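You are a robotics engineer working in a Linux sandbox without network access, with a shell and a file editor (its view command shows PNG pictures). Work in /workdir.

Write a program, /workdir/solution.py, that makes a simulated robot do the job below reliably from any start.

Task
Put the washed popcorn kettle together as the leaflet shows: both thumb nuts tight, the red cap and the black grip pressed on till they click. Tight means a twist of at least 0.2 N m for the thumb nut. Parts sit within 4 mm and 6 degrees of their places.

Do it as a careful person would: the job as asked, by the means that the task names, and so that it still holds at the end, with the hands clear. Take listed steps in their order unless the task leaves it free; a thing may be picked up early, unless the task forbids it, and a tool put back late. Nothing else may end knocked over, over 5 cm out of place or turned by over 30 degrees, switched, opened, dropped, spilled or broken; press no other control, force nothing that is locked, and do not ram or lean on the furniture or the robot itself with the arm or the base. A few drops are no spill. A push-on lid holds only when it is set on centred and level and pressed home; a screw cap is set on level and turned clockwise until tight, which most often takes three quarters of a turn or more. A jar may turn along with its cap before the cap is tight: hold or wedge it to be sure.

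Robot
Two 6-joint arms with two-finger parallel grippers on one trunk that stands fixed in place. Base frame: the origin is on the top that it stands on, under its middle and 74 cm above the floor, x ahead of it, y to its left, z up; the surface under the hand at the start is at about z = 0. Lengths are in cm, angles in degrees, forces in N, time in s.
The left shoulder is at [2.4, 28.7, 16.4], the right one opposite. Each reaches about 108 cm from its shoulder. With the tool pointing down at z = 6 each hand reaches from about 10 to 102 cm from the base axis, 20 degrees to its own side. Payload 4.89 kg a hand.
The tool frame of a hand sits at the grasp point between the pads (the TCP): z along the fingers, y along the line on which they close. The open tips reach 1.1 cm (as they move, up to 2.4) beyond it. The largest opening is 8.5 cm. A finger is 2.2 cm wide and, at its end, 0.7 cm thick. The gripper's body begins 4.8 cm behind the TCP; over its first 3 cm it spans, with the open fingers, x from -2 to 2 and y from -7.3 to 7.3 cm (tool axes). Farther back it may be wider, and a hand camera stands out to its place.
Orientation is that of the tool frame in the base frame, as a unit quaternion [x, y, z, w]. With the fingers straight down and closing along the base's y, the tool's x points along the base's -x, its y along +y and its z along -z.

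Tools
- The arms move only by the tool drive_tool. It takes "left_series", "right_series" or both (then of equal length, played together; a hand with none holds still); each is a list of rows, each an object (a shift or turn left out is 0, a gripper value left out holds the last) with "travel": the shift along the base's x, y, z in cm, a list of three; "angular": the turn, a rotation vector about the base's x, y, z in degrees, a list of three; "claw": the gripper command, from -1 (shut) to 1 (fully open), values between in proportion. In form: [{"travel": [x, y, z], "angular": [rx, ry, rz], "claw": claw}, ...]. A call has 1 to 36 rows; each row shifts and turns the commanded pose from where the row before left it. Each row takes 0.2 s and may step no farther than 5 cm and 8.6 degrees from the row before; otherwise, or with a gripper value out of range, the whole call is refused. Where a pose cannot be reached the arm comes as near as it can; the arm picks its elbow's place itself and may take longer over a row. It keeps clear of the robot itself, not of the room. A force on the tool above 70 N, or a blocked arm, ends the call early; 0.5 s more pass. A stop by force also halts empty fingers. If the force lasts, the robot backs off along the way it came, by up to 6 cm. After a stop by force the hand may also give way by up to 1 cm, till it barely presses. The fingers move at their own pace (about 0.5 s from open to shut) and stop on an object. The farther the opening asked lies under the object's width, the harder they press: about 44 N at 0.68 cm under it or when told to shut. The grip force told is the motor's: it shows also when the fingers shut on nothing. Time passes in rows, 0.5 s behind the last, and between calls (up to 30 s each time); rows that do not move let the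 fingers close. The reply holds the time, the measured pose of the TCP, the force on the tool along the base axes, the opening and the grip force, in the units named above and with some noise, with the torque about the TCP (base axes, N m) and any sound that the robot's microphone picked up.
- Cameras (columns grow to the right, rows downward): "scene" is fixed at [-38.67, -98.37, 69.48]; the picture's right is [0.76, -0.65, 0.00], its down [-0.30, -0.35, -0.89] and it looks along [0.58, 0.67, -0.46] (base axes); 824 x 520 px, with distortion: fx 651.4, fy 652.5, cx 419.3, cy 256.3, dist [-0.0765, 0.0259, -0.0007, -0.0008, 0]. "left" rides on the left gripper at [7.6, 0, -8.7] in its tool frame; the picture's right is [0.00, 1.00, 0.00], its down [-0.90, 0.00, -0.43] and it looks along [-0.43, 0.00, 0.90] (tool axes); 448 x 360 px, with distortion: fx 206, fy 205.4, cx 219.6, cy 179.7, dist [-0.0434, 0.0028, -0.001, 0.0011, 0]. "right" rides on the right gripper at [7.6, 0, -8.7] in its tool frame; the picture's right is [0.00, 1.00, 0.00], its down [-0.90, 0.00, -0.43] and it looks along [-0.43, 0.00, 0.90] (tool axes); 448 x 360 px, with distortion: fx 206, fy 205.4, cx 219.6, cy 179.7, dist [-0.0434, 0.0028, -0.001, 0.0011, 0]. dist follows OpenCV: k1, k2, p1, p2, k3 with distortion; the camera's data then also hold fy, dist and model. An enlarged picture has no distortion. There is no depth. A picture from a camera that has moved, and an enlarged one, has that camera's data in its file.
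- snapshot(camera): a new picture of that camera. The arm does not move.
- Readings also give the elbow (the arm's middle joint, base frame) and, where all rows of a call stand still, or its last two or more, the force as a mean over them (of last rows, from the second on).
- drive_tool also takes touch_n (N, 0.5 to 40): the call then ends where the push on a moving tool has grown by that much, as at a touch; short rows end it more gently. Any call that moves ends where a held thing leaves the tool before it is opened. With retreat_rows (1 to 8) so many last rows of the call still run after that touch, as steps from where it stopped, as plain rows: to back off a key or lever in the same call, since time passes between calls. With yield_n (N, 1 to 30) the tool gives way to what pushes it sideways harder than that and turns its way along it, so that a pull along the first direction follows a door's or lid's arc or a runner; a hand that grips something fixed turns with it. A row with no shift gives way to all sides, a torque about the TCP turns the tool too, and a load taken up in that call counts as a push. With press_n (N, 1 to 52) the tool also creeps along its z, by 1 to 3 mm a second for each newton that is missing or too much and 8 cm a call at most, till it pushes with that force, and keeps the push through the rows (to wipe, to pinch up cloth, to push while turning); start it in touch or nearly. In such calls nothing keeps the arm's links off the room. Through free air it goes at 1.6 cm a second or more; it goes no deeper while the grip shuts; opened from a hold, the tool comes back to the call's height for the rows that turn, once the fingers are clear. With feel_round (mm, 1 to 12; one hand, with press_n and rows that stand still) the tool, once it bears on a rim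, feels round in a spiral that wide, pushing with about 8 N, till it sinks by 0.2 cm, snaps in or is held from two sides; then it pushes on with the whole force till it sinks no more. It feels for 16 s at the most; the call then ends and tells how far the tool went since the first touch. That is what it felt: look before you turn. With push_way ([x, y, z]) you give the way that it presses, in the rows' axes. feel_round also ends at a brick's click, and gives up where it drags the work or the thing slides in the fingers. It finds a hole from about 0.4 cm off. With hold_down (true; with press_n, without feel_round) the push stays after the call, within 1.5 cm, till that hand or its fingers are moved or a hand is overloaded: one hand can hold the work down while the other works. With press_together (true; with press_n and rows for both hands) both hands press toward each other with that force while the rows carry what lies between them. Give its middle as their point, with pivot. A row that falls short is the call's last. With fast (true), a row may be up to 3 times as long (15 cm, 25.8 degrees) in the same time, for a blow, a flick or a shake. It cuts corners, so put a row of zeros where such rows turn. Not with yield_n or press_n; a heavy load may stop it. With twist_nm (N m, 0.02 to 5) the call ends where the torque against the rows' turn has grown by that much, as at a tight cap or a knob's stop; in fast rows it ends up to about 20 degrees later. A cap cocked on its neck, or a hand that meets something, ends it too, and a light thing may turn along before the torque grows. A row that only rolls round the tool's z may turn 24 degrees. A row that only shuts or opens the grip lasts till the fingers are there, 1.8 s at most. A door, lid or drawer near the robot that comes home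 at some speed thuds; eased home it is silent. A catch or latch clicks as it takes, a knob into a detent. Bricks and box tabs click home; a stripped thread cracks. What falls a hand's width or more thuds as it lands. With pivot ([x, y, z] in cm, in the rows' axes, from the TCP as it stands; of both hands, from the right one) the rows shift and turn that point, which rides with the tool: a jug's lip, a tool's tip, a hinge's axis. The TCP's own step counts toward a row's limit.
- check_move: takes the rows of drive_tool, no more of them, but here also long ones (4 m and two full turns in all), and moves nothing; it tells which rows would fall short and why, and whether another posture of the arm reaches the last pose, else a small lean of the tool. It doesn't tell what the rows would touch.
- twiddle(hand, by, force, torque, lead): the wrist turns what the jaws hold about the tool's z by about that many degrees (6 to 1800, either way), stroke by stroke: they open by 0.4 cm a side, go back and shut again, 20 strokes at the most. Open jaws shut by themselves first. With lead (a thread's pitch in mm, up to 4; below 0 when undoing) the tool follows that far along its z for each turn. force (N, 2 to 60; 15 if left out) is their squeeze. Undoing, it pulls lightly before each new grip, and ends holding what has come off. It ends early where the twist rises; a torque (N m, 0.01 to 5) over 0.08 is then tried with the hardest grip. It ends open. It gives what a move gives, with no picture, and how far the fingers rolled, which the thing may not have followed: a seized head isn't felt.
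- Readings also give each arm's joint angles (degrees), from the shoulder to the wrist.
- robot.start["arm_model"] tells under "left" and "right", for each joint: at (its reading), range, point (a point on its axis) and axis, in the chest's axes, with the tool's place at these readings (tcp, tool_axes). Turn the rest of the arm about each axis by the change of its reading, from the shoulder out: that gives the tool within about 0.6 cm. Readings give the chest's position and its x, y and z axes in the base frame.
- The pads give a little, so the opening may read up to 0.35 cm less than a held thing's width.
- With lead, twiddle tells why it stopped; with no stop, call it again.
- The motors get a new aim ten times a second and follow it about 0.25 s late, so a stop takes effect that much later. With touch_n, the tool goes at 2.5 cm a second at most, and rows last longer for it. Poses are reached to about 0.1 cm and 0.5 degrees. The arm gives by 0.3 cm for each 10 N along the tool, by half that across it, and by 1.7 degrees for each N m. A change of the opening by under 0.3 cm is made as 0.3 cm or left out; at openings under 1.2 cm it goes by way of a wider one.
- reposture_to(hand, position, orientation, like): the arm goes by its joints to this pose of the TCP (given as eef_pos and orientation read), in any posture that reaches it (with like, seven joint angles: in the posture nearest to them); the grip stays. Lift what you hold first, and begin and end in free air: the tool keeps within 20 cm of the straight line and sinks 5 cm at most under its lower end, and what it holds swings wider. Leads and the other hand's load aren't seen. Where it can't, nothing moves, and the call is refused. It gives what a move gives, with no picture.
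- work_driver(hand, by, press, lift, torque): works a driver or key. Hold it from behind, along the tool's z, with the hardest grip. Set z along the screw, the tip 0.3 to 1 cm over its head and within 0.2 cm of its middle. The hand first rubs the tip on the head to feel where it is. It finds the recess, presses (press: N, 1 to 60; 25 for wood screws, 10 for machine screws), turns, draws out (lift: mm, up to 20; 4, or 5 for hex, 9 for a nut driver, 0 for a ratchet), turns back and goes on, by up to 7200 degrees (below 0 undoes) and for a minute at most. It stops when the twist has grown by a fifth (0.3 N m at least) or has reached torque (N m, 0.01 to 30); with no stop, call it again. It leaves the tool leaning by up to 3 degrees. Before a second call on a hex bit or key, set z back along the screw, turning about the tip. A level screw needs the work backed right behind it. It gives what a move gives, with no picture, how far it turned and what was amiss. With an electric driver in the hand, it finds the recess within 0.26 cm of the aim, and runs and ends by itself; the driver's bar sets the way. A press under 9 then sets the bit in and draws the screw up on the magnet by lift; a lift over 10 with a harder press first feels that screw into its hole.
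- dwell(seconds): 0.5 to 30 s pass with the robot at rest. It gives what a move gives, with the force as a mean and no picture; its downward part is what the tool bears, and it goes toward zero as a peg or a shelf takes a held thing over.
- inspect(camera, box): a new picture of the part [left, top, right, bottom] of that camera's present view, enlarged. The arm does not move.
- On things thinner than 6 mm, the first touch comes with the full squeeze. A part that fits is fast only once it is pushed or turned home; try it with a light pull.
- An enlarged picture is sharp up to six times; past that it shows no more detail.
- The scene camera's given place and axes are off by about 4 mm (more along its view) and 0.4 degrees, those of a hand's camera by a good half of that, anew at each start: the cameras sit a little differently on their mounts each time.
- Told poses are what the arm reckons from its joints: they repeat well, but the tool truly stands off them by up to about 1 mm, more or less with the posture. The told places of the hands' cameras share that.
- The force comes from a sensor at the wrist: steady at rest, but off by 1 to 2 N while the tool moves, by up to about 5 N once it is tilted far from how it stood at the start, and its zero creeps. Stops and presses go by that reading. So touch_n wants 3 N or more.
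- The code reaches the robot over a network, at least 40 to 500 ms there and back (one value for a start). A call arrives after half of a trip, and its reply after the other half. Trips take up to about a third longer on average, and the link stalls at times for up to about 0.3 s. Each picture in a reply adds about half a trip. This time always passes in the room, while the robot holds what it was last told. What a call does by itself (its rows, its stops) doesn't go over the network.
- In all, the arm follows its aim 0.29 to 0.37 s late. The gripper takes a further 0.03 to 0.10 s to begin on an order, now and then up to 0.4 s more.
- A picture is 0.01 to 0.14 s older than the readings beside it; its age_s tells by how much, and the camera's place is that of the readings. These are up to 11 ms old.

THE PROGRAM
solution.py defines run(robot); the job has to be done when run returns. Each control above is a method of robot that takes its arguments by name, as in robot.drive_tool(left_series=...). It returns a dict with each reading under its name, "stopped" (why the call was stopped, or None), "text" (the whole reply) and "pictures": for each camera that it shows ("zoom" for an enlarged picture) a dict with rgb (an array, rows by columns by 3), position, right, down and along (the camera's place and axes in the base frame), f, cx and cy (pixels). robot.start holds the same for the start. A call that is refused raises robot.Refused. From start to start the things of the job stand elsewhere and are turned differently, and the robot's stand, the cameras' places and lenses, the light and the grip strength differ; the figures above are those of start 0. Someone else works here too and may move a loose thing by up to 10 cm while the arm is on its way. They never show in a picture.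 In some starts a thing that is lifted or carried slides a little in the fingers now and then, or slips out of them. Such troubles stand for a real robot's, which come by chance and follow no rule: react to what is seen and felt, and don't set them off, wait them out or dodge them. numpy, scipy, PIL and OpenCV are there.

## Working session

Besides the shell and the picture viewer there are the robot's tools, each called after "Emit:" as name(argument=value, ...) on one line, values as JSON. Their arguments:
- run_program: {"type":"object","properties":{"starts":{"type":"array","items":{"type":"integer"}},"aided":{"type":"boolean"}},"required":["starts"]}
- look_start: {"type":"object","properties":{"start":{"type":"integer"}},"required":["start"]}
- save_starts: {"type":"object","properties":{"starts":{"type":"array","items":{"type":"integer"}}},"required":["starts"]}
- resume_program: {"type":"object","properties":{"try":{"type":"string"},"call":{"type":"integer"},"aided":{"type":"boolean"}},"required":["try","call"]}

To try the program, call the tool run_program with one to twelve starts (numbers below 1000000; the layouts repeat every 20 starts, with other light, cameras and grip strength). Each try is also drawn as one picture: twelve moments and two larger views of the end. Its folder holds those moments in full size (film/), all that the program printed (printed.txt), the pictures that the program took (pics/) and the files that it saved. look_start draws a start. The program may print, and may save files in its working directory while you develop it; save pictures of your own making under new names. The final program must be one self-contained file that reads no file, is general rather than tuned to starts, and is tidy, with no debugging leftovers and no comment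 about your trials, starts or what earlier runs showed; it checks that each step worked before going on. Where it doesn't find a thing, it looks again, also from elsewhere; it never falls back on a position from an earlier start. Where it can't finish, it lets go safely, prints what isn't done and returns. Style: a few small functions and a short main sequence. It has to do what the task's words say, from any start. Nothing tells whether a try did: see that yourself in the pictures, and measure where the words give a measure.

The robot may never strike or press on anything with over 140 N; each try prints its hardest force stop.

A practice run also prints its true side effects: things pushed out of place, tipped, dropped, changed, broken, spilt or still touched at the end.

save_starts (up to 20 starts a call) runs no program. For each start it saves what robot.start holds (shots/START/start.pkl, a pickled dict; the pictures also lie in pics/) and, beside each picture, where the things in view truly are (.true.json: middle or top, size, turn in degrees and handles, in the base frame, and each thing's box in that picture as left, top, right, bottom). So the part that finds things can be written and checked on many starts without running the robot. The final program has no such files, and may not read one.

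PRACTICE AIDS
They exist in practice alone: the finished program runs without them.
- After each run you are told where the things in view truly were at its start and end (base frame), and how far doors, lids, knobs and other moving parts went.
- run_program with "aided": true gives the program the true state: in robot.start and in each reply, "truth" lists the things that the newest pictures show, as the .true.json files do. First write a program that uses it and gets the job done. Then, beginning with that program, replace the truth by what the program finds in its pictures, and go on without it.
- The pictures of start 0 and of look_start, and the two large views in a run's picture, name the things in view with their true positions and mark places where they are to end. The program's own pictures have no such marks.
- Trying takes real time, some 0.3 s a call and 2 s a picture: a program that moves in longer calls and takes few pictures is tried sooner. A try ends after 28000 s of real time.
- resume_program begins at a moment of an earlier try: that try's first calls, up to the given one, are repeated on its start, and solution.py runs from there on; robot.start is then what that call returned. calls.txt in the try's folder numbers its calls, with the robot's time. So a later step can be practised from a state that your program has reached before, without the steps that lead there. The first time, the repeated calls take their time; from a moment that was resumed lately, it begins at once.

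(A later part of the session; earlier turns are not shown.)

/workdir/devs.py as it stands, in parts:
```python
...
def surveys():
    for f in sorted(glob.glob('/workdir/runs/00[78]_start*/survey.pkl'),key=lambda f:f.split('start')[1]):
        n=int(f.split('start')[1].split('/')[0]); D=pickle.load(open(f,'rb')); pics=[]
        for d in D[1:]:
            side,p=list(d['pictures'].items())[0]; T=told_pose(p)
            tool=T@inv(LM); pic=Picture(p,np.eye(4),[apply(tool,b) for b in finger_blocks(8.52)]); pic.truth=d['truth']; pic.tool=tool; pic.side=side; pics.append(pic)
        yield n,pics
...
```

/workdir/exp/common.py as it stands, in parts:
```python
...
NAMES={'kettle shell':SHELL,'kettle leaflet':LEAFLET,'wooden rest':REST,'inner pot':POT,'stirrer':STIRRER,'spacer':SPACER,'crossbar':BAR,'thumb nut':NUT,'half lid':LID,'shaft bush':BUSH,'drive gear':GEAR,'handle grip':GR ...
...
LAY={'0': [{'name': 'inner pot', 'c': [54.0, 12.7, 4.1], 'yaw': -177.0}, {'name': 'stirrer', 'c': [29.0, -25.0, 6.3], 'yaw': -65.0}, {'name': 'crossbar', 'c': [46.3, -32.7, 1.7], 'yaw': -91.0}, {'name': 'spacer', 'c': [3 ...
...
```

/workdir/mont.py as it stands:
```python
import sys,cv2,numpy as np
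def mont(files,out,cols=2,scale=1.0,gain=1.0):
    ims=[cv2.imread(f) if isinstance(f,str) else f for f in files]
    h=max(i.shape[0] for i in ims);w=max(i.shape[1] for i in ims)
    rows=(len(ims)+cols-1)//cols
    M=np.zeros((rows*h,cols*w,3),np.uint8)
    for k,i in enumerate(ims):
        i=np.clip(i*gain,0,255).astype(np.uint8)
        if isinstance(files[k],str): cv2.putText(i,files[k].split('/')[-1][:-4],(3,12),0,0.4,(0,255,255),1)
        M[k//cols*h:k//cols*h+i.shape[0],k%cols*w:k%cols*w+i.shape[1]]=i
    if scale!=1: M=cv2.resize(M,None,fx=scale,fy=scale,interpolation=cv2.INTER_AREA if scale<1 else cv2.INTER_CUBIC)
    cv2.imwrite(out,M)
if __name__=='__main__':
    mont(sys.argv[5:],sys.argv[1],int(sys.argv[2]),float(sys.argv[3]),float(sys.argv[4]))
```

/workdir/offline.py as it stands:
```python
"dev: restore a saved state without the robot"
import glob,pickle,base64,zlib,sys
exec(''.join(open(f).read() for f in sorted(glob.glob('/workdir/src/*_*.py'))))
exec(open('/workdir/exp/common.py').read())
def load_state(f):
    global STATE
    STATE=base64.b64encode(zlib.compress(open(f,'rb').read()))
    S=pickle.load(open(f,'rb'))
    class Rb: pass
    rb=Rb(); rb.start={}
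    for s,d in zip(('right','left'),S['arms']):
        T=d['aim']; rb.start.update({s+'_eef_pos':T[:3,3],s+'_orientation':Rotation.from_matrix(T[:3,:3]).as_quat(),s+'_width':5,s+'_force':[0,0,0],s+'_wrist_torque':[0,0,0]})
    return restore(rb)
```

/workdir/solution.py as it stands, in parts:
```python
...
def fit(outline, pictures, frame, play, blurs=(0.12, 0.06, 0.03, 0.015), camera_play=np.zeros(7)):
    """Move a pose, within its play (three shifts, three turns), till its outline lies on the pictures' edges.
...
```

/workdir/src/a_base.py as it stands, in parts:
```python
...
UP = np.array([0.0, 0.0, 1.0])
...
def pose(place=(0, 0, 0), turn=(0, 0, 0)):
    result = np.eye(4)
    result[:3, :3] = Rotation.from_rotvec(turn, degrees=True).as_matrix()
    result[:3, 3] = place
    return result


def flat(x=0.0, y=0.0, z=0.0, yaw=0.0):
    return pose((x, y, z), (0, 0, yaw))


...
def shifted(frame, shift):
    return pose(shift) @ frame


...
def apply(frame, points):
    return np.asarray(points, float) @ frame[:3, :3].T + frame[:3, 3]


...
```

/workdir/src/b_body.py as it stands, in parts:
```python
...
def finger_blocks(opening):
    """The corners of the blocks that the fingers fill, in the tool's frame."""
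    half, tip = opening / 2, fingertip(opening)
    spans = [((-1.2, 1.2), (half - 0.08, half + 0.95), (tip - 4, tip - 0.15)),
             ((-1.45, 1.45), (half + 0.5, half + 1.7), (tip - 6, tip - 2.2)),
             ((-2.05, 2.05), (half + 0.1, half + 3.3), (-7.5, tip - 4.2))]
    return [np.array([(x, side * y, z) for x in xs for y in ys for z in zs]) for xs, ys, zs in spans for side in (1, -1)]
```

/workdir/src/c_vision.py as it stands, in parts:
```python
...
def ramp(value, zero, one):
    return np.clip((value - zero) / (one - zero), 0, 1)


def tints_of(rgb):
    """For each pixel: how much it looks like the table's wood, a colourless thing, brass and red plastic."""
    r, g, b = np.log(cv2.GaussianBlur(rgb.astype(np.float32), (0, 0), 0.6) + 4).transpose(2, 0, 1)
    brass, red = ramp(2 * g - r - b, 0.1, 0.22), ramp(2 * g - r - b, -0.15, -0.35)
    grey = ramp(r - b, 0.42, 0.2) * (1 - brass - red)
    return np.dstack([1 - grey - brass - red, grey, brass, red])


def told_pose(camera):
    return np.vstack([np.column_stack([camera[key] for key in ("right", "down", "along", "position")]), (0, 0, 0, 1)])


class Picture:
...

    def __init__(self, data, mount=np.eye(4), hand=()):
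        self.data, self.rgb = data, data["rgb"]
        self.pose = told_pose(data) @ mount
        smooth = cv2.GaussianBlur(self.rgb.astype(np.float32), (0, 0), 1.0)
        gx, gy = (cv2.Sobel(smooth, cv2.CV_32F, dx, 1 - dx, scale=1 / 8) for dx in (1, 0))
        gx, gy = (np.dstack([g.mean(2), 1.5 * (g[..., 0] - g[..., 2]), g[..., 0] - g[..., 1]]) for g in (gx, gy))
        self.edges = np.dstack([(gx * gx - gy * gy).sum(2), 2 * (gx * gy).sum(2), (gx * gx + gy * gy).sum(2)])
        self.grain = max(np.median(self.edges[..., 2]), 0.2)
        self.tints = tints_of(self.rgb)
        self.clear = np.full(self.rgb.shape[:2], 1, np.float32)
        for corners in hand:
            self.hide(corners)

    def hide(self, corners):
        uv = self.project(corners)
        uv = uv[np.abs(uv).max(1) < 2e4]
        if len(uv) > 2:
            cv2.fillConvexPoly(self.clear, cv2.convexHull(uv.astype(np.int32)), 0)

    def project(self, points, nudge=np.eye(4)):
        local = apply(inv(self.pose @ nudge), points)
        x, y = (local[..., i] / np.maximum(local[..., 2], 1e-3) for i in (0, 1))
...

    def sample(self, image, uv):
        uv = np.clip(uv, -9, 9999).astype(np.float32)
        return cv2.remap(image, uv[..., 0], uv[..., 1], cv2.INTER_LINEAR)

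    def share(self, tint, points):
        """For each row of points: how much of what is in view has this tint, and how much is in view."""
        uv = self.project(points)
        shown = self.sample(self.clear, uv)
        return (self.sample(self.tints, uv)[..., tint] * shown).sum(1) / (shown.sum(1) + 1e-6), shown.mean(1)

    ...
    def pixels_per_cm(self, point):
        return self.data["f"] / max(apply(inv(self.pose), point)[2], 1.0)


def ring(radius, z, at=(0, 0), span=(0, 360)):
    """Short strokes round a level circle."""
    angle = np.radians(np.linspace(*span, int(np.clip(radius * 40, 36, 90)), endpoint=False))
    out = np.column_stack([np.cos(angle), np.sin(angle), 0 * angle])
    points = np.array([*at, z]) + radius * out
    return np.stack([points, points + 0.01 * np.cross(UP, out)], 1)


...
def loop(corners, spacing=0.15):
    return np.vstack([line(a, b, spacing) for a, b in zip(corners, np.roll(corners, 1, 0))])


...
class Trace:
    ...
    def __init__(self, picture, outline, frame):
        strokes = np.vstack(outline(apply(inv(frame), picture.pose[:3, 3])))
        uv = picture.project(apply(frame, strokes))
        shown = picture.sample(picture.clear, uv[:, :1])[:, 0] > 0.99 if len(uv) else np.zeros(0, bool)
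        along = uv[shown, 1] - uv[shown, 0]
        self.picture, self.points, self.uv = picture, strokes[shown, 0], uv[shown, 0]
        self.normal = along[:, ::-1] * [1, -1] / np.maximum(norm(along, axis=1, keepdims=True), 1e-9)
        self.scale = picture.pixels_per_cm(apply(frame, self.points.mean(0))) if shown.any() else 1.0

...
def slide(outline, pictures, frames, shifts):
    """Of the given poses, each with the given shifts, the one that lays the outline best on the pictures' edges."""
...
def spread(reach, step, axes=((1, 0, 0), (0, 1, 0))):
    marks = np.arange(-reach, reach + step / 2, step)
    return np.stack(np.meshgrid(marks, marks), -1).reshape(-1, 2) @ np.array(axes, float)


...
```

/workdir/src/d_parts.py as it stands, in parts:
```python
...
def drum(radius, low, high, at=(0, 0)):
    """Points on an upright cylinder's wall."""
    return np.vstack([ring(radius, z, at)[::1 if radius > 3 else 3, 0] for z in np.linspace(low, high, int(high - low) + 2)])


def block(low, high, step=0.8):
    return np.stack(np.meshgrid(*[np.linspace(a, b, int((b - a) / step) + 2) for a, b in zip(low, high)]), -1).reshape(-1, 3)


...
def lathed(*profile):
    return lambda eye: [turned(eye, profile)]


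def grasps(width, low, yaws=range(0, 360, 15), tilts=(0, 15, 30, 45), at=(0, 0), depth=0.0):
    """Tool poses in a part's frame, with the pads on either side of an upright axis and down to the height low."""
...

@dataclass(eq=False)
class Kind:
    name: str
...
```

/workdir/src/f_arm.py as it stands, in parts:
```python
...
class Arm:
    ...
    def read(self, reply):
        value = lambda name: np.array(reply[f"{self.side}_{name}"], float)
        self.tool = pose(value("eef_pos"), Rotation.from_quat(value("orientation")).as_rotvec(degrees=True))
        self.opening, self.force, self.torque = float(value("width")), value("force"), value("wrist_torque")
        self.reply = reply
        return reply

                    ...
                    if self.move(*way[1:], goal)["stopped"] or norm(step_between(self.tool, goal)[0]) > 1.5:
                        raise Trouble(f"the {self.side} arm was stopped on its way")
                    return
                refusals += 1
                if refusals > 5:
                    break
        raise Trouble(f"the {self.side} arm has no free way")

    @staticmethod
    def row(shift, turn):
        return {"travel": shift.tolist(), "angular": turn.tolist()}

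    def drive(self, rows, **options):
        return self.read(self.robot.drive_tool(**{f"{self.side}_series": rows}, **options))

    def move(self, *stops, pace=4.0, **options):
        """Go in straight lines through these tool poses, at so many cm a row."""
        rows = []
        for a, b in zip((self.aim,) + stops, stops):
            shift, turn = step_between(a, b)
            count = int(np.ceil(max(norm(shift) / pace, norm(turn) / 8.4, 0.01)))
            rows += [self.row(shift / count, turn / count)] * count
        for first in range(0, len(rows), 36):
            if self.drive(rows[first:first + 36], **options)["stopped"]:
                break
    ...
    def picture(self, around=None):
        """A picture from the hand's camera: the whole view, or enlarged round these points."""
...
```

View /tmp/m.png

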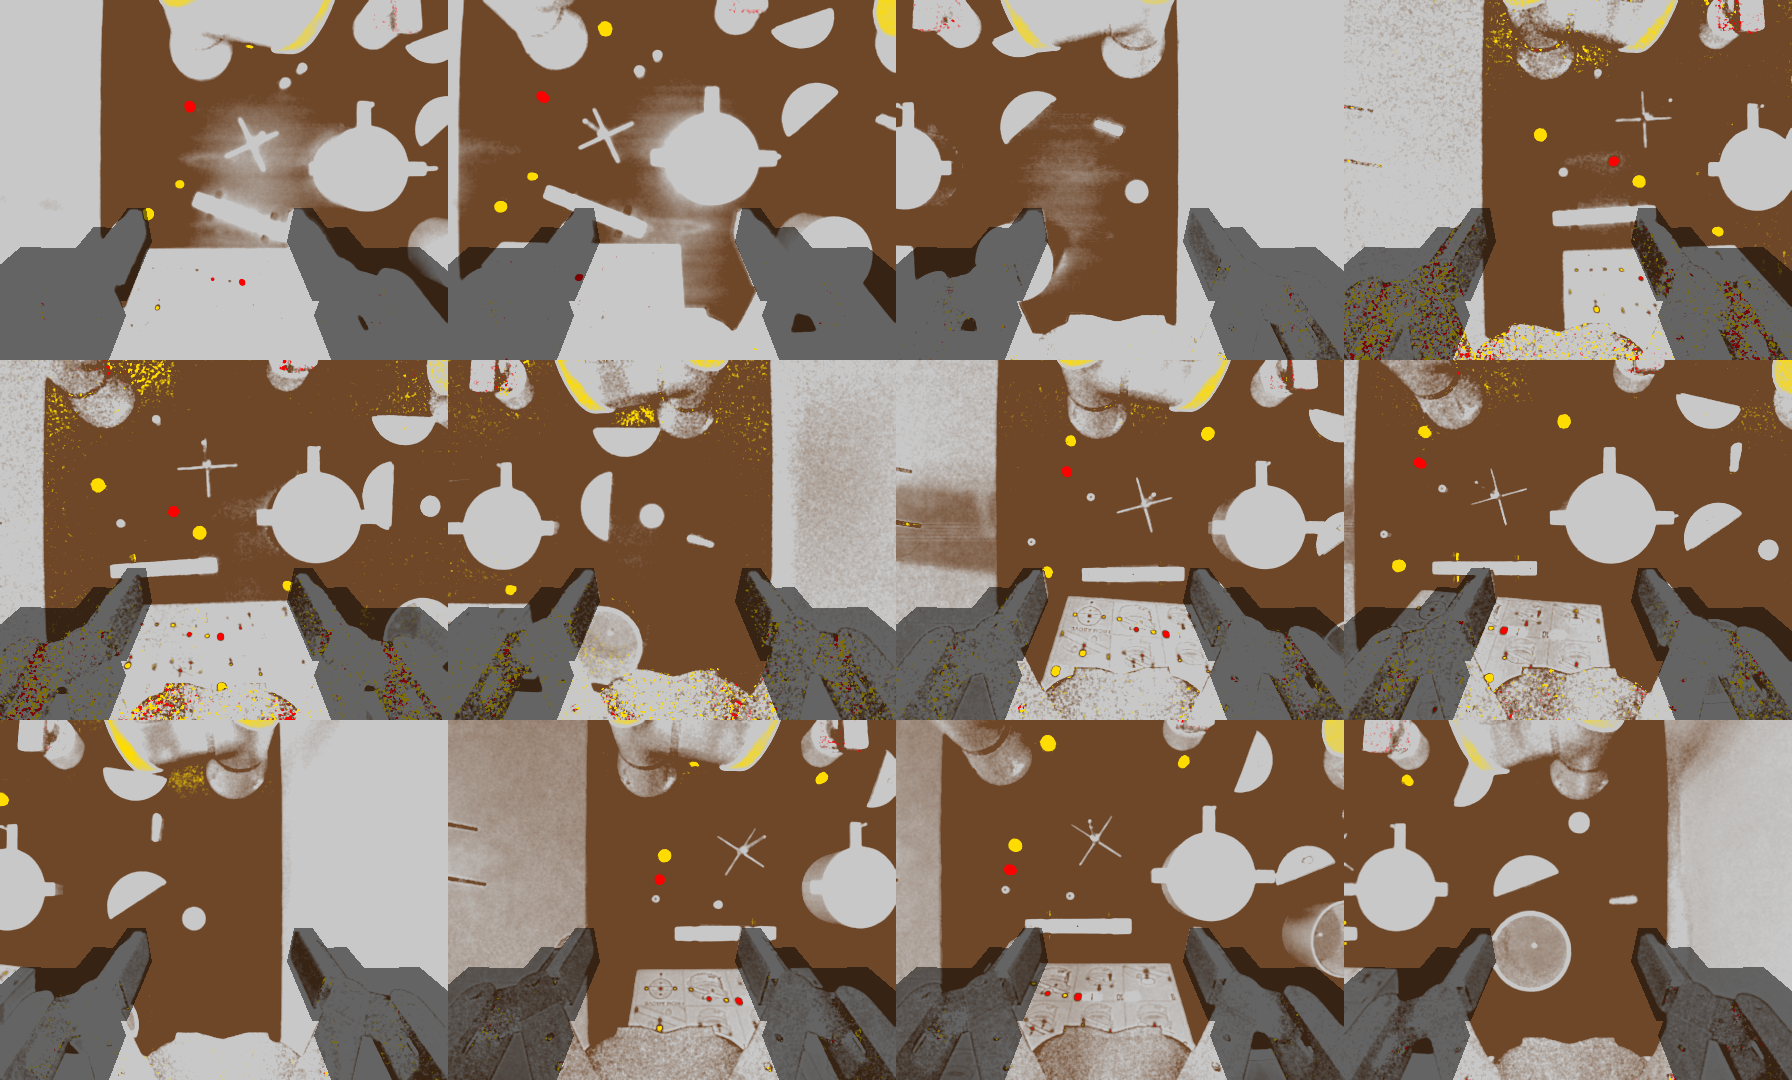

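```bash
cd /workdir && python3 - <<'EOF'
p='src/c_vision.py'; s=open(p).read()
a=s.index('def tints_of('); b=s.index('def told_pose(')
s=s[:a]+'''def chroma_of(rgb):
    """For each pixel: how warm its colour is (red over blue), and how much it leans to green."""
    r, g, b = np.log(cv2.GaussianBlur(rgb.astype(np.float32), (0, 0), 0.6) + 4).transpose(2, 0, 1)
    return np.dstack([r - b, 2 * g - r - b])


def tints_of(chroma):
    """From the chroma against the table's: how much each pixel looks like wood, a colourless thing, brass, red plastic."""
    warmth, green = chroma[..., 0], chroma[..., 1]
    brass, red = ramp(green, 0.1, 0.24) * ramp(warmth, -0.6, -0.4), ramp(green, -0.2, -0.4)
    grey = ramp(warmth, -0.25, -0.48) * (1 - brass - red)
    return np.dstack([1 - grey - brass - red, grey, brass, red]).astype(np.float32)


'''+s[b:]
s=s.replace("def __init__(self, data, mount=np.eye(4), hand=()):","def __init__(self, data, mount=np.eye(4), hand=(), wood=None):")
s=s.replace("        self.tints = tints_of(self.rgb)\n","")
s=s.replace('''            self.hide(corners)
''','''            self.hide(corners)
        chroma = chroma_of(self.rgb)
        self.wood = self.table_chroma(chroma) if wood is None else wood
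        self.tints = tints_of(chroma - self.wood)

    def table_chroma(self, chroma):
        """The chroma of the warmer part of the picture, which is the table's."""
        shown = chroma[self.clear > 0]
        return np.median(shown[shown[:, 0] > np.percentile(shown[:, 0], 95) - 0.25], 0)
''')
open(p,'w').write(s)
p='src/b_body.py'; s=open(p).read()
s=s.replace("""((-2.05, 2.05), (half + 0.1, half + 3.3), (-7.5, tip - 4.2))]""","""((-2.05, 2.05), (half + 0.1, half + 3.3), (-7.5, tip - 4.2)), ((-2.1, 2.1), (0, 4), (-7.5, -4.7))]""")
open(p,'w').write(s)
EOF
cat > /tmp/t6.py <<'EOF'
exec(open('/workdir/devs.py').read())
ims=[]
for n,pics in surveys():
    print(n,np.array([p.wood for p in pics])[[0,2,3,5,7,8]].round(2).tolist())
    if n%20 in(1,7,13,17):
        for i in (0,3,5):
            p=pics[i]; c=np.array([[40,70,110],[200,200,200],[0,220,255],[0,0,255]]); ims.append((p.tints@c*(.5+.5*p.clear[...,None])).astype(np.uint8))
mont(ims,'/tmp/m.png',4,1.0,1.0)
EOF
python3 /tmp/t6.py | sed 's/00000[0-9]*//g;s/99999[0-9]*/9/g' | cut -c1-200
```

```text
20 [[0.589, -0.009], [0.629, 0.009], [0.639, 0.009], [0.709, 0.009], [0.769, 0.019], [0.759, 0.019]]
21 [[0.529, -0.029], [0.519, -0.029], [0.54, -0.019], [0.529, -0.029], [0.589, -0.009], [0.589, -0.019]]
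22 [[0.769, -0.029], [0.8, -0.019], [0.819, -0.009], [0.6, -0.029], [0.639, -0.019], [0.649, -0.019]]
23 [[0.629, -0.0], [0.66, 0.009], [0.67, 0.009], [0.629, -0.0], [0.67, 0.009], [0.67, 0.0]]
24 [[0.66, 0.029], [0.649, 0.029], [0.66, 0.029], [0.68, 0.029], [0.759, 0.05], [0.759, 0.05]]
25 [[0.72, 0.019], [0.759, 0.029], [0.769, 0.039], [0.649, -0.009], [0.72, 0.0], [0.72, 0.0]]
26 [[0.75, -0.0], [0.73, -0.009], [0.75, -0.009], [0.62, -0.009], [0.68, -0.0], [0.67, -0.0]]
27 [[0.68, 0.019], [0.74, 0.039], [0.74, 0.039], [0.72, 0.039], [0.75, 0.05], [0.759, 0.05]]
28 [[0.75, -0.009], [0.779, -0.0], [0.8, 0.009], [0.72, -0.019], [0.759, -0.009], [0.759, -0.009]]
29 [[0.55, -0.009], [0.579, 0.0], [0.589, 0.0], [0.579, -0.019], [0.61, -0.009], [0.629, -0.009]]
30 [[0.66, 0.05], [0.649, 0.05], [0.66, 0.05], [0.589, 0.019], [0.649, 0.039], [0.66, 0.039]]
31 [[0.68, -0.029], [0.709, -0.029], [0.74, -0.019], [0.73, -0.059], [0.779, -0.039], [0.779, -0.039]]
32 [[0.769, 0.0], [0.769, 0.0], [0.79, 0.009], [0.62, 0.019], [0.649, 0.029], [0.66, 0.029]]
33 [[0.74, 0.019], [0.75, 0.019], [0.759, 0.029], [0.67, 0.029], [0.72, 0.039], [0.709, 0.039]]
34 [[0.639, -0.0], [0.649, -0.0], [0.66, 0.0], [0.529, -0.009], [0.589, 0.0], [0.6, 0.0]]
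35 [[0.68, -0.019], [0.72, -0.0], [0.73, 0.0], [0.68, -0.019], [0.72, -0.009], [0.72, -0.009]]
36 [[0.56, -0.05], [0.579, -0.039], [0.6, -0.039], [0.56, -0.05], [0.61, -0.039], [0.62, -0.039]]
37 [[0.73, 0.0], [0.73, 0.0], [0.759, 0.009], [0.689, -0.029], [0.72, -0.019], [0.72, -0.019]]
38 [[0.72, 0.009], [0.72, 0.009], [0.74, 0.019], [0.709, 0.0], [0.759, 0.009], [0.759, 0.009]]
39 [[0.66, 0.029], [0.66, 0.029], [0.689, 0.039], [0.639, 0.019], [0.68, 0.029], [0.68, 0.029]]
```

View /tmp/m.png

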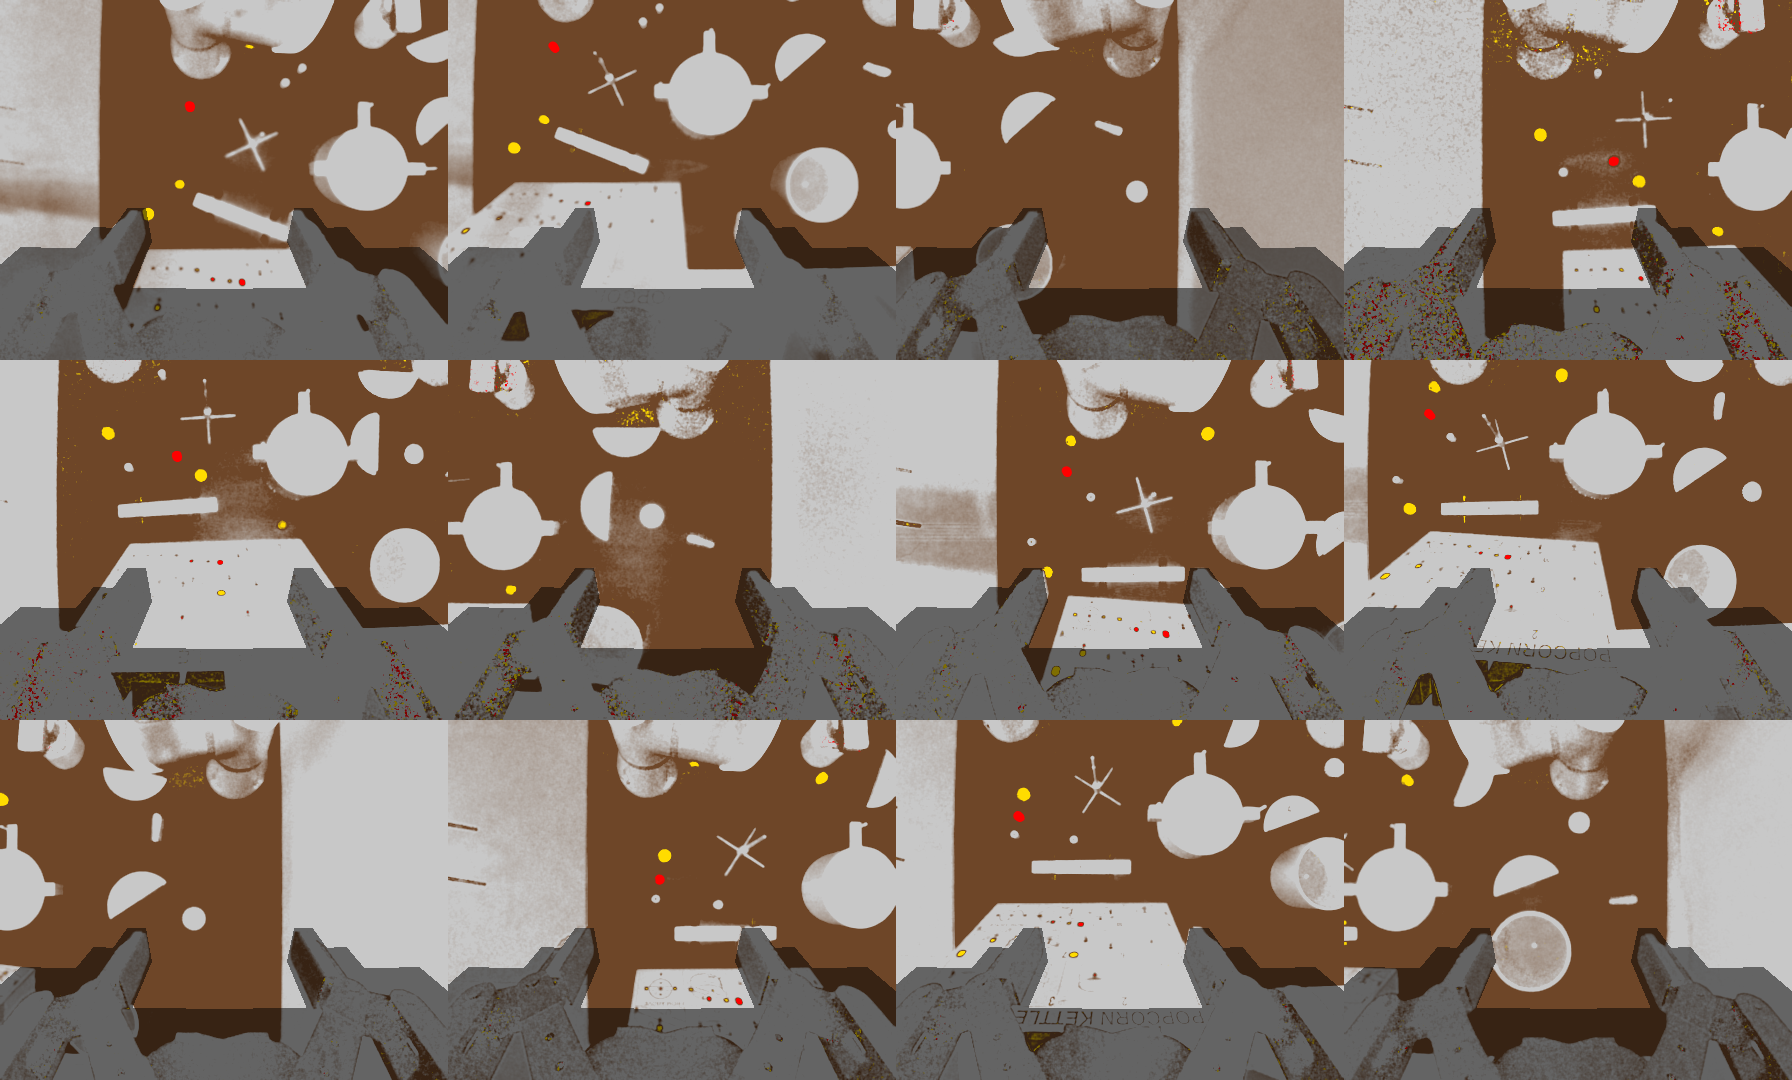

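```bash
cd /workdir && python3 - <<'EOF'
p='src/d_parts.py'; s=open(p).read()
a=s.index('@dataclass(eq=False)\nclass Kind')
s=s[:a]+'''def lying(radius, angle=90):
    return pose((0, 0, radius), (0, -angle, 0))


@dataclass(eq=False)
class Kind:
    name: str
    outline: object                 # its strokes as seen from an eye, in its own frame
    cloud: np.ndarray               # points of its surface
    period: float = 0.0             # it looks the same after this turn (0: it is round)
    width: float = 0.0              # between the pads
    grasps: np.ndarray = None
    tint: int = GREY
    rests: tuple = (np.eye(4),)     # the ways in which it can lie on a level top, the usual one first


@dataclass(eq=False)
class Thing:
    kind: Kind
    pose: np.ndarray = None         # None while it is not found


STUDS, STUD_TOP, PEG, PEG_TOP, KNOB = ((0, 10.4), (0, -10.4)), 12.32, (-13.0, 0), 9.03, (4.8, 0)
STAND = np.vstack([drum(6, 0, 7.5, (-3, 0)), drum(4, 7, 11, (-3, 0)), block((-13, -5, 10), (8.5, 5, 14.5), 1.5),
                   apply(pose((-1, 0, 12), (0, -15, 0)), drum(3.5, 0, 86)[::7])])
BOARD = pose((-9.65, 0, 0), (0, 25, 0))
SHELL = Kind("shell", shell_outline, np.vstack([
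    drum(8.8, 0, 7), block((-14.3, -1.2, 5.7), (-8.5, 1.2, 6.5)), drum(0.4, 6.5, PEG_TOP, PEG),
    *[block((-1.2, y - 1.7, 6.5), (1.2, y + 1.7, 9)) for y in (-10, 10)], *[drum(0.3, 9, STUD_TOP, at) for at in STUDS]]), 360)
LEAFLET = Kind("leaflet", lambda eye: [apply(BOARD, loop([(0, -21, 0), (0, 21, 0), (0, 21, 29.2), (0, -21, 29.2)]))],
               np.vstack([apply(BOARD, block((0, -21, 0), (0, 21, 29.2), 1.2)), block((-9, -21, 0), (9.6, 21, 0), 3)]), 360)
REST = Kind("wooden rest", None, np.vstack([block((-3.5, y - 0.5, 0), (3.5, y + 0.5, 1.4)) for y in (-7, 7)]))
POT = Kind("inner pot", pot_outline, drum(8, 0, 8.2), 0, 0.3,
           np.array([flat(yaw=yaw) @ grasp for yaw in range(0, 360, 15) for grasp in grasps(0.3, 6, (90, -90), (0,), (7.85, 0), 1)]))
STIRRER = Kind("stirrer", stirrer_outline,
               np.vstack([drum(0.4, 0, 12.5)[::6], *[block((-x, -y, 0.3), (x, y, 0.3), 0.4) for x, y in ((6.8, 0), (0, 6.8))]]),
               90, 0.8, grasps(0.8, 7.6, depth=1.2))
SPACER = Kind("spacer", lathed((0.35, 0), (0.9, 0), (0.9, 1.57), (0.35, 1.57)), drum(0.9, 0, 1.6), 0, 1.8, grasps(1.8, 0.25),
              GREY, (np.eye(4), lying(0.9)))
BAR = Kind("crossbar", bar_outline, block((-1.5, -11.8, 0), (1.5, 11.8, 0.5)), 180, 3.0, grasps(3, -0.5, (90, -90), (0, 20), depth=0.75),
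           GREY, (flat(z=1.4), np.eye(4)))
NUT = Kind("thumb nut", lathed((0, 0.6), (1.29, 0.6), (1.29, 1.5), (0.34, 1.5)), drum(1.3, 0, 1.5), 0, 2.6, grasps(2.6, 0.4),
           BRASS, (np.eye(4), lying(1.3), lying(1.5, 180)))
LID = Kind("half lid", lid_outline,
           np.vstack([ring(8.2, 0.7, span=(-78, 80))[::2, 0], block((1.7, -7.9, 0.6), (1.7, 7.9, 1.4)), drum(1.1, 1, 3, KNOB)]),
           360, 2.15, grasps(2.15, 1.5, at=KNOB))
BUSH = Kind("shaft bush", lathed((0.46, 0), (0.89, 0), (0.89, 1.36), (0.46, 1.36)), drum(0.9, 0, 1.4), 0, 1.8, grasps(1.8, 0.25),
            BRASS, (np.eye(4), lying(0.9)))
GEAR = Kind("drive gear", gear_outline, np.vstack([drum(2.6, 0, 0.9), drum(1.1, 1, 1.6)]), 90, 5.1, grasps(5.1, 0.1))
GRIP = Kind("black grip", lathed((0.45, 0), (1.06, 0), (1.09, 2.35), (1.38, 5), (1.28, 6.6), (0.78, 7), (0, 7)),
            drum(1.3, 0, 7), 0, 2.75, grasps(2.75, 4.7, (0, 180), range(30, 140, 15), depth=0.45), GREY, (lying(1.08, 86.4), np.eye(4)))
CAP = Kind("red cap", lathed((0.4, 0), (1, 0), (1, 1.51), (0.8, 1.7), (0, 1.7)), drum(1, 0, 1.7), 0, 2.0, grasps(2, 0.3),
           RED, (np.eye(4), lying(1), lying(1.7, 180)))
'''
open(p,'w').write(s)
EOF
cat > src/e_finding.py <<'EOF'


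# ---------------------------------------------------------------- finding things in a picture

def middle_of(kind, frame):
    points = apply(frame, kind.cloud)
    return (points.min(0) + points.max(0)) / 2


def silhouette(points, count=40):
    """For a cloud about the upright axis: points within its silhouette, and points on the top just round it."""
    inside = points[np.linspace(0, len(points) - 1, count).astype(int)]
    inside[:, :2] *= 1 - np.minimum(0.4 / np.maximum(norm(inside[:, :2], axis=1, keepdims=True), 0.1), 1)
    angle = np.linspace(0, 2 * np.pi, 24, endpoint=False)
    ways = np.column_stack([np.cos(angle), np.sin(angle)])
    hull = cv2.convexHull((points[:, None, :2] + 1.1 * ways).reshape(-1, 2).astype(np.float32))[:, 0]
    hull = np.vstack([hull, hull[:1]])
    length = np.append(0, np.cumsum(norm(np.diff(hull, axis=0), axis=1)))
    marks = np.linspace(0, length[-1], count, endpoint=False)
    return inside, np.column_stack([np.interp(marks, length, hull[:, 0]), np.interp(marks, length, hull[:, 1]), 0 * marks])


def guesses(kind, rest, picture, area, most=4):
    """Resting poses within an area (two corners) where the picture has the kind's tint in its shape, best first."""
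    rest = shifted(rest, -middle_of(kind, rest) * (1, 1, 0))
    points = apply(rest, kind.cloud)
    inside, outside = silhouette(points)
    size, girth = norm(outside, axis=1).max(), np.sort(norm(outside, axis=1))[0]
    step = np.clip(girth / 8, 0.3, 1.5) if kind is not STIRRER else 0.3
    places = block(*area, step)
    tinted, shown = picture.share(kind.tint, places[:, None] + (0, 0, inside[:, 2].mean()))
    places = places[(tinted > 0.4) & (shown > 0.5)][:32000]
    places = places[picture.share(kind.tint, places[:, None] + ring(size, 0)[::4, 0])[0] < 0.7] if len(places) else places
    if not len(places):
        return []
    period = kind.period if rest[2, 2] > 0.99 else 360
    yaws = np.arange(0, period, np.clip(np.degrees(2 * step / size), 4, 30)) if size > 1.1 * girth and period else [0]
    scores = []
    for yaw in yaws:
        (within, shown), (without, _) = (picture.share(kind.tint, places[:, None] + apply(flat(yaw=yaw), p)) for p in (inside, outside))
        scores.append((within - without) * ramp(shown, 0.2, 0.7))
    scores, found = np.array(scores), []
    while len(found) < most and scores.max() > 0.25:
        turn, spot = np.unravel_index(scores.argmax(), scores.shape)
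        found.append((flat(*places[spot], yaws[turn]) @ rest, scores.max()))
        scores[:, norm(places - places[spot], axis=1) < max(girth, size / 2)] = 0
    return found


def refine(kind, pictures, frame, reach, turn):
    """Fit a resting thing's pose within this reach and turn; also tells what share of its outline is seen."""
    middle = middle_of(kind, frame)
    size = norm(apply(frame, kind.cloud)[:, :2] - middle[:2], axis=1).max()
    step = max(1.5 / pictures[0].pixels_per_cm(middle), reach / 14)
    turns = np.arange(0, turn + 1e-6, np.degrees(step / size)) if kind.period or frame[2, 2] < 0.99 else np.zeros(1)
    starts = [flat(*middle, yaw) @ pose(-middle) @ frame for yaw in np.unique([turns, -turns])]
    rough = slide(kind.outline, pictures, starts, spread(reach, step))
    return fit(kind.outline, pictures, rough, (0.3, 0.3, 0, 0, 0, 3))
EOF
cat > /tmp/t7.py <<'EOF'
exec(open('/workdir/devs.py').read())
KS={v:k for k,v in NAMES.items()}
which=sys.argv[1].split(','); S={}
for n,pics in surveys():
    if len(sys.argv)>2 and n%int(sys.argv[2]): continue
    for i,pic in enumerate(pics):
        if i not in (0,2,3,5,7,8): continue
        for k,nm in KS.items():
            if k is REST or not any(w in nm for w in which): continue
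            t0=time.time(); G=guesses(k,k.rests[0],pic,((-2,-68,0),(72,62,0))); t1=time.time()
            T=[np.array(t['c']) for t in LAY[str(n%20)] if t['name']==nm]
            hit=set()
            for g,s in G:
                f,found=refine(k,[pic],g,1.0,10)
                d=[norm((middle_of(k,f)-c)[:2]) for c in T]; ok=min(d)<1.2; 
                if ok: hit.add(int(np.argmin(d)))
                S.setdefault(nm,[]).append((n,i,ok,s,found,min(d),t1-t0,time.time()-t1))
                if ok: S.setdefault('hit'+nm,set()).add((n,int(np.argmin(d))))
for nm,v in S.items():
    if nm.startswith('hit'): continue
    v=np.array(v,float); o=v[:,2]>0; pc=lambda x:np.percentile(x,[0,10,50,90,100]) if len(x) else None
    print(nm,'hits',len(S.get('hit'+nm,())),'n true',o.sum(),'false',(~o).sum(),'t',v[:,6].mean().round(2),v[:,7].max().round(2))
    print('   true score',pc(v[o,3]),'found',pc(v[o,4]),'err',pc(v[o,5])); print('   false score',pc(v[~o,3]),'found',pc(v[~o,4]),'err',pc(v[~o,5]))
EOF
time python3 /tmp/t7.py a,e,i,o,u 4
```

```text
Traceback (most recent call last):
  File "/tmp/t7.py", line 10, in <module>
    t0=time.time(); G=guesses(k,k.rests[0],pic,((-2,-68,0),(72,62,0))); t1=time.time()
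                      ~~~~~~~^^^^^^^^^^^^^^^^^^^^^^^^^^^^^^^^^^^^^^^^^
  File "<string>", line 531, in guesses
  File "<string>", line 234, in share
  File "<string>", line 229, in sample
cv2.error: OpenCV(4.12.0) /io/opencv/modules/imgproc/src/imgwarp.cpp:1713: error: (-215:Assertion failed) dst.cols < SHRT_MAX && dst.rows < SHRT_MAX && src.cols < SHRT_MAX && src.rows < SHRT_MAX in function 'remap'


real	0m2.108s
user	0m2.124s
sys	0m0.118s
```

```bash
cd /workdir && python3 - <<'EOF'
p='src/c_vision.py'; s=open(p).read()
a=s.index('    def sample(self'); b=s.index('    def share(')
s=s[:a]+'''    @staticmethod
    def sample(image, uv):
        count = uv.size // 2
        table = np.zeros((count // 256 + 1, 256, 2), np.float32)
        table.reshape(-1, 2)[:count] = np.clip(uv.reshape(-1, 2), -9, 9999)
        values = cv2.remap(image, table, None, cv2.INTER_LINEAR).reshape(-1, *image.shape[2:])
        return values[:count].reshape(uv.shape[:-1] + image.shape[2:])

'''+s[b:]
s=s.replace("shown = picture.sample(picture.clear, uv[:, :1])[:, 0] > 0.99 if len(uv) else np.zeros(0, bool)","shown = picture.sample(picture.clear, uv[:, 0]) > 0.99")
open(p,'w').write(s)
p='src/e_finding.py'; s=open(p).read()
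s=s.replace("[:32000]","").replace(" < 0.7] if len(places) else places"," < 0.7]")
open(p,'w').write(s)
EOF
time python3 /tmp/t7.py a,e,i,o,u 4
```

```text
Still running in the background as job /tmp/bash_jobs.1000/89c0d2b63fc0 (pid 3205).
```

```bash
kill -- -$(cat /tmp/bash_jobs.1000/89c0d2b63fc0/pid); cd /workdir; cat > /tmp/t8.py <<'EOF'
exec(open('/workdir/devs.py').read())
KS={v:k for k,v in NAMES.items()}
n,pics=next(surveys()); pic=pics[2]
for k,nm in KS.items():
    if k is REST: continue
    t0=time.time(); G=guesses(k,k.rests[0],pic,((-2,-68,0),(72,62,0))); t1=time.time()
    r=[(round(s,2),round(refine(k,[pic],g,1.0,10)[1],2)) for g,s in G]
    print(nm,round(t1-t0,2),round(time.time()-t1,2),[(float(a),float(b)) for a,b in r],flush=True)
EOF
timeout 100 python3 /tmp/t8.py
```

```text
kettle shell 0.45 0.29 [(0.5299999713897705, 0.19), (0.47999998927116394, 0.38), (0.41999998688697815, 0.85), (0.41999998688697815, 0.15)]
kettle leaflet 0.44 0.13 [(0.4300000071525574, 0.32), (0.4000000059604645, 0.25), (0.36000001430511475, 0.47), (0.3499999940395355, 0.44)]
inner pot 0.02 0.05 [(0.38999998569488525, 0.37), (0.30000001192092896, 0.46), (0.2800000011920929, 0.31), (0.27000001072883606, 0.0)]
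stirrer 5.0 0.16 [(0.9300000071525574, 0.96), (0.8600000143051147, 0.45), (0.75, 0.28), (0.7099999785423279, 0.56)]
spacer 0.17 0.05 [(1.0, 0.79), (0.9900000095367432, 0.88), (0.7200000286102295, 0.58), (0.7099999785423279, 0.66)]
crossbar 9.11 0.09 [(0.8799999952316284, 0.99), (0.6200000047683716, 0.23), (0.6000000238418579, 0.26), (0.5600000023841858, 0.3)]
thumb nut 0.02 0.04 [(1.0, 1.0), (0.9800000190734863, 1.0), (0.75, 0.71)]
half lid 3.13 0.1 [(1.0, 0.94), (0.9700000286102295, 0.95), (0.7699999809265137, 0.24), (0.7599999904632568, 0.32)]
shaft bush 0.02 0.05 [(1.0, 0.98), (1.0, 0.91), (0.9700000286102295, 0.97), (0.3499999940395355, 0.94)]
drive gear 0.08 0.2 [(0.6399999856948853, 0.08), (0.6299999952316284, 0.39), (0.6200000047683716, 0.14), (0.6200000047683716, 0.16)]
handle grip 8.68 0.08 [(0.8799999952316284, 0.57), (0.8399999737739563, 0.6), (0.7699999809265137, 0.35), (0.7599999904632568, 0.55)]
shaft cap 0.02 0.04 [(0.9800000190734863, 0.91), (0.7099999785423279, 0.86), (0.36000001430511475, 0.89)]
```

```bash
cd /workdir && python3 - <<'EOF'
p='src/e_finding.py'; s=open(p).read()
a=s.index('def silhouette('); b=s.index('def refine(')
s=s[:a]+'''def stencil(points, step):
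    """A filter that gives the mean within the shape of these level points, less the mean just round it."""
    size, band = int(np.abs(points).max() / step) + 7, int(1.4 / step)
    within, hull = np.zeros((2, 2 * size + 1, 2 * size + 1), np.float32)
    shrink = 1 - np.minimum(0.3 / np.maximum(norm(points, axis=1, keepdims=True), 0.1), 1)
    for share in (1, 0.8, 0.6, 0.4):
        within[tuple(np.round(points * shrink * share / step + size).astype(int).T)] = 1
    cv2.fillConvexPoly(hull, cv2.convexHull(np.round(points[:, ::-1] / step + size).astype(np.int32)), 1)
    away = cv2.distanceTransform((hull == 0).astype(np.uint8), cv2.DIST_L2, 5)
    around = (away > 0.4 * band) & (away <= max(band, 2))
    return within / within.sum() - around / around.sum(dtype=np.float32)


def guesses(kind, rest, picture, area):
    """Resting poses within an area (two corners) where the picture has the kind's tint in its shape, best first."""
    rest = shifted(rest, -middle_of(kind, rest) * (1, 1, 0))
    points, level = apply(rest, kind.cloud), apply(rest, (0, 0, kind.level))[2]
    points = points[np.abs(points[:, 2] - level) < 2.2]
    size = norm(points[:, :2], axis=1).max()
    step = np.clip(size / 25, 0.25, 0.7)
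    places = np.stack(np.meshgrid(*[np.arange(*span, step) for span in np.transpose(area)], 0, indexing="ij"), -1)[:, :, 0]
    uv = picture.project(places + level * UP)
    shown = picture.sample(picture.clear, uv)
    tinted = picture.sample(picture.tints, uv)[..., kind.tint] * shown + 0.4 * (1 - shown)
    period = kind.period if abs(rest[2, 2]) > 0.99 else 360
    yaws = np.arange(0, period or 1, np.clip(np.degrees(2.5 * step / size), 5, 20))
    scores = np.array([cv2.filter2D(tinted, -1, stencil(apply(flat(yaw=yaw), points)[:, :2], step)) for yaw in yaws])
    yaws, scores = yaws[scores.argmax(0)], scores.max(0)
    while scores.max() > 0.4:
        spot = np.unravel_index(scores.argmax(), scores.shape)
        yield flat(*places[spot], yaws[spot]) @ rest, scores.max()
        scores[norm(places - places[spot], axis=2) < size + 0.5] = 0


'''+s[b:]
open(p,'w').write(s)
p='src/d_parts.py'; s=open(p).read()
s=s.replace('''    period: float = 0.0 ''','''    level: float = 0.0              # the height at which its shape shows from above
    period: float = 0.0 ''')
s=s.replace("for at in STUDS]]), 360)","for at in STUDS]]), 7, 360)").replace("(9.6, 21, 0), 3)]), 360)","(9.6, 21, 0), 3)]), 0, 360)")
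s=s.replace("drum(8, 0, 8.2), 0, 0.3","drum(8, 0, 8.2), 8.2, 0, 0.3").replace("               90, 0.8,","               0.3, 90, 0.8,")
s=s.replace("drum(0.9, 0, 1.6), 0,","drum(0.9, 0, 1.6), 1, 0,").replace("0.5)), 180,","0.5)), 0.5, 180,").replace("drum(1.3, 0, 1.5), 0,","drum(1.3, 0, 1.5), 1, 0,")
s=s.replace("           360, 2.15","           0.9, 360, 2.15").replace("drum(0.9, 0, 1.4), 0,","drum(0.9, 0, 1.4), 0.7, 0,").replace("1.6)]), 90, 5.1","1.6)]), 0.7, 90, 5.1")
s=s.replace("drum(1.3, 0, 7), 0,","drum(1.3, 0, 7), 4, 0,").replace("drum(1, 0, 1.7), 0,","drum(1, 0, 1.7), 0.9, 0,")
open(p,'w').write(s)
EOF
cat > /tmp/t8.py <<'EOF'
exec(open('/workdir/devs.py').read())
from itertools import islice
KS={v:k for k,v in NAMES.items()}
n,pics=next(surveys())
for pic in (pics[3],pics[8]):
  for k,nm in KS.items():
    if k is REST: continue
    t0=time.time(); G=list(islice(guesses(k,k.rests[0],pic,((-2,-68),(72,62))),4)); t1=time.time()
    T=[np.array(t['c']) for t in LAY[str(n%20)] if t['name']==nm]; out=''
    for g,s in G:
        f,fo=refine(k,[pic],g,1.0,10); out+=' | s%.2f f%.2f d%.1f'%(s,fo,min(norm((middle_of(k,f)-c)[:2]) for c in T))
    print('%-15s %.2f %.2f'%(nm,t1-t0,time.time()-t1),out,flush=True)
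EOF
timeout 100 python3 /tmp/t8.py
```

```text
kettle shell    0.18 0.12  | s0.87 f0.91 d0.2 | s0.70 f0.25 d26.8
kettle leaflet  0.13 0.10  | s0.57 f0.02 d51.6 | s0.56 f0.28 d40.1 | s0.54 f0.36 d47.1 | s0.52 f0.46 d20.0
inner pot       0.02 0.04  | s1.00 f0.96 d0.4 | s0.59 f0.59 d24.5 | s0.41 f0.15 d81.8
stirrer         0.11 0.14  | s0.77 f0.94 d0.3 | s0.68 f0.25 d53.2 | s0.68 f0.26 d60.6 | s0.61 f0.04 d26.8
spacer          0.03 0.05  | s0.99 f0.71 d0.4 | s0.98 f0.79 d0.2 | s0.76 f0.85 d12.9 | s0.75 f0.56 d26.2
crossbar        0.09 0.09  | s0.93 f1.00 d0.3 | s0.49 f0.21 d59.2 | s0.45 f0.20 d40.1 | s0.45 f0.25 d65.1
thumb nut       0.03 0.04  | s0.99 f1.00 d0.1 | s0.89 f0.73 d9.6 | s0.87 f0.85 d0.1
half lid        0.32 0.10  | s0.99 f0.96 d0.5 | s0.98 f0.95 d0.3 | s0.67 f0.53 d71.4 | s0.60 f0.35 d15.7
shaft bush      0.03 0.05  | s1.00 f0.82 d0.3 | s0.84 f0.96 d9.9 | s0.81 f0.85 d30.1 | s0.79 f0.74 d32.3
drive gear      0.07 0.20  | s0.73 f0.39 d68.9 | s0.70 f0.38 d89.7 | s0.70 f0.32 d45.7 | s0.64 f0.36 d50.2
handle grip     0.31 0.07  | s0.95 f0.95 d0.2 | s0.86 f0.52 d55.4 | s0.82 f0.69 d42.9 | s0.73 f0.66 d51.8
shaft cap       0.02 0.03  | s0.97 f0.95 d0.1 | s0.59 f0.69 d35.3
kettle shell    0.14 0.22  | s0.89 f0.87 d0.6 | s0.71 f0.20 d27.0 | s0.52 f0.02 d66.9 | s0.50 f0.26 d36.6
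kettle leaflet  0.12 0.08  | s0.58 f0.49 d3.0 | s0.57 f0.30 d36.5 | s0.55 f0.18 d41.9
inner pot       0.02 0.03  | s0.80 f0.94 d0.4 | s0.53 f0.47 d23.2
stirrer         0.11 0.15  | s0.68 f0.23 d59.0 | s0.67 f0.20 d52.0 | s0.64 f0.05 d87.1 | s0.62 f0.04 d93.2
spacer          0.03 0.05  | s0.96 f0.62 d0.3 | s0.84 f0.79 d13.6 | s0.82 f0.48 d26.1 | s0.79 f0.41 d22.0
crossbar        0.09 0.10  | s0.82 f0.55 d1.9 | s0.49 f0.11 d70.0 | s0.49 f0.39 d18.8 | s0.47 f0.18 d58.8
thumb nut       0.03 0.05  | s0.91 f0.74 d0.3 | s0.88 f0.61 d10.2 | s0.68 f0.57 d0.7 | s0.66 f0.53 d0.4
half lid        0.31 0.10  | s0.99 f0.94 d0.8 | s0.98 f0.97 d0.7 | s0.61 f0.48 d14.3 | s0.55 f0.51 d41.6
shaft bush      0.03 0.05  | s0.88 f0.88 d0.3 | s0.71 f0.54 d8.9 | s0.70 f0.58 d9.6 | s0.63 f0.57 d26.6
drive gear      0.07 0.23  | s1.00 f0.23 d0.5 | s0.74 f0.34 d70.0 | s0.66 f0.20 d84.8 | s0.65 f0.37 d52.7
handle grip     0.33 0.07  | s0.87 f0.84 d0.2 | s0.86 f0.45 d44.1 | s0.80 f0.54 d52.7 | s0.73 f0.38 d47.3
shaft cap       0.02 0.00 
```

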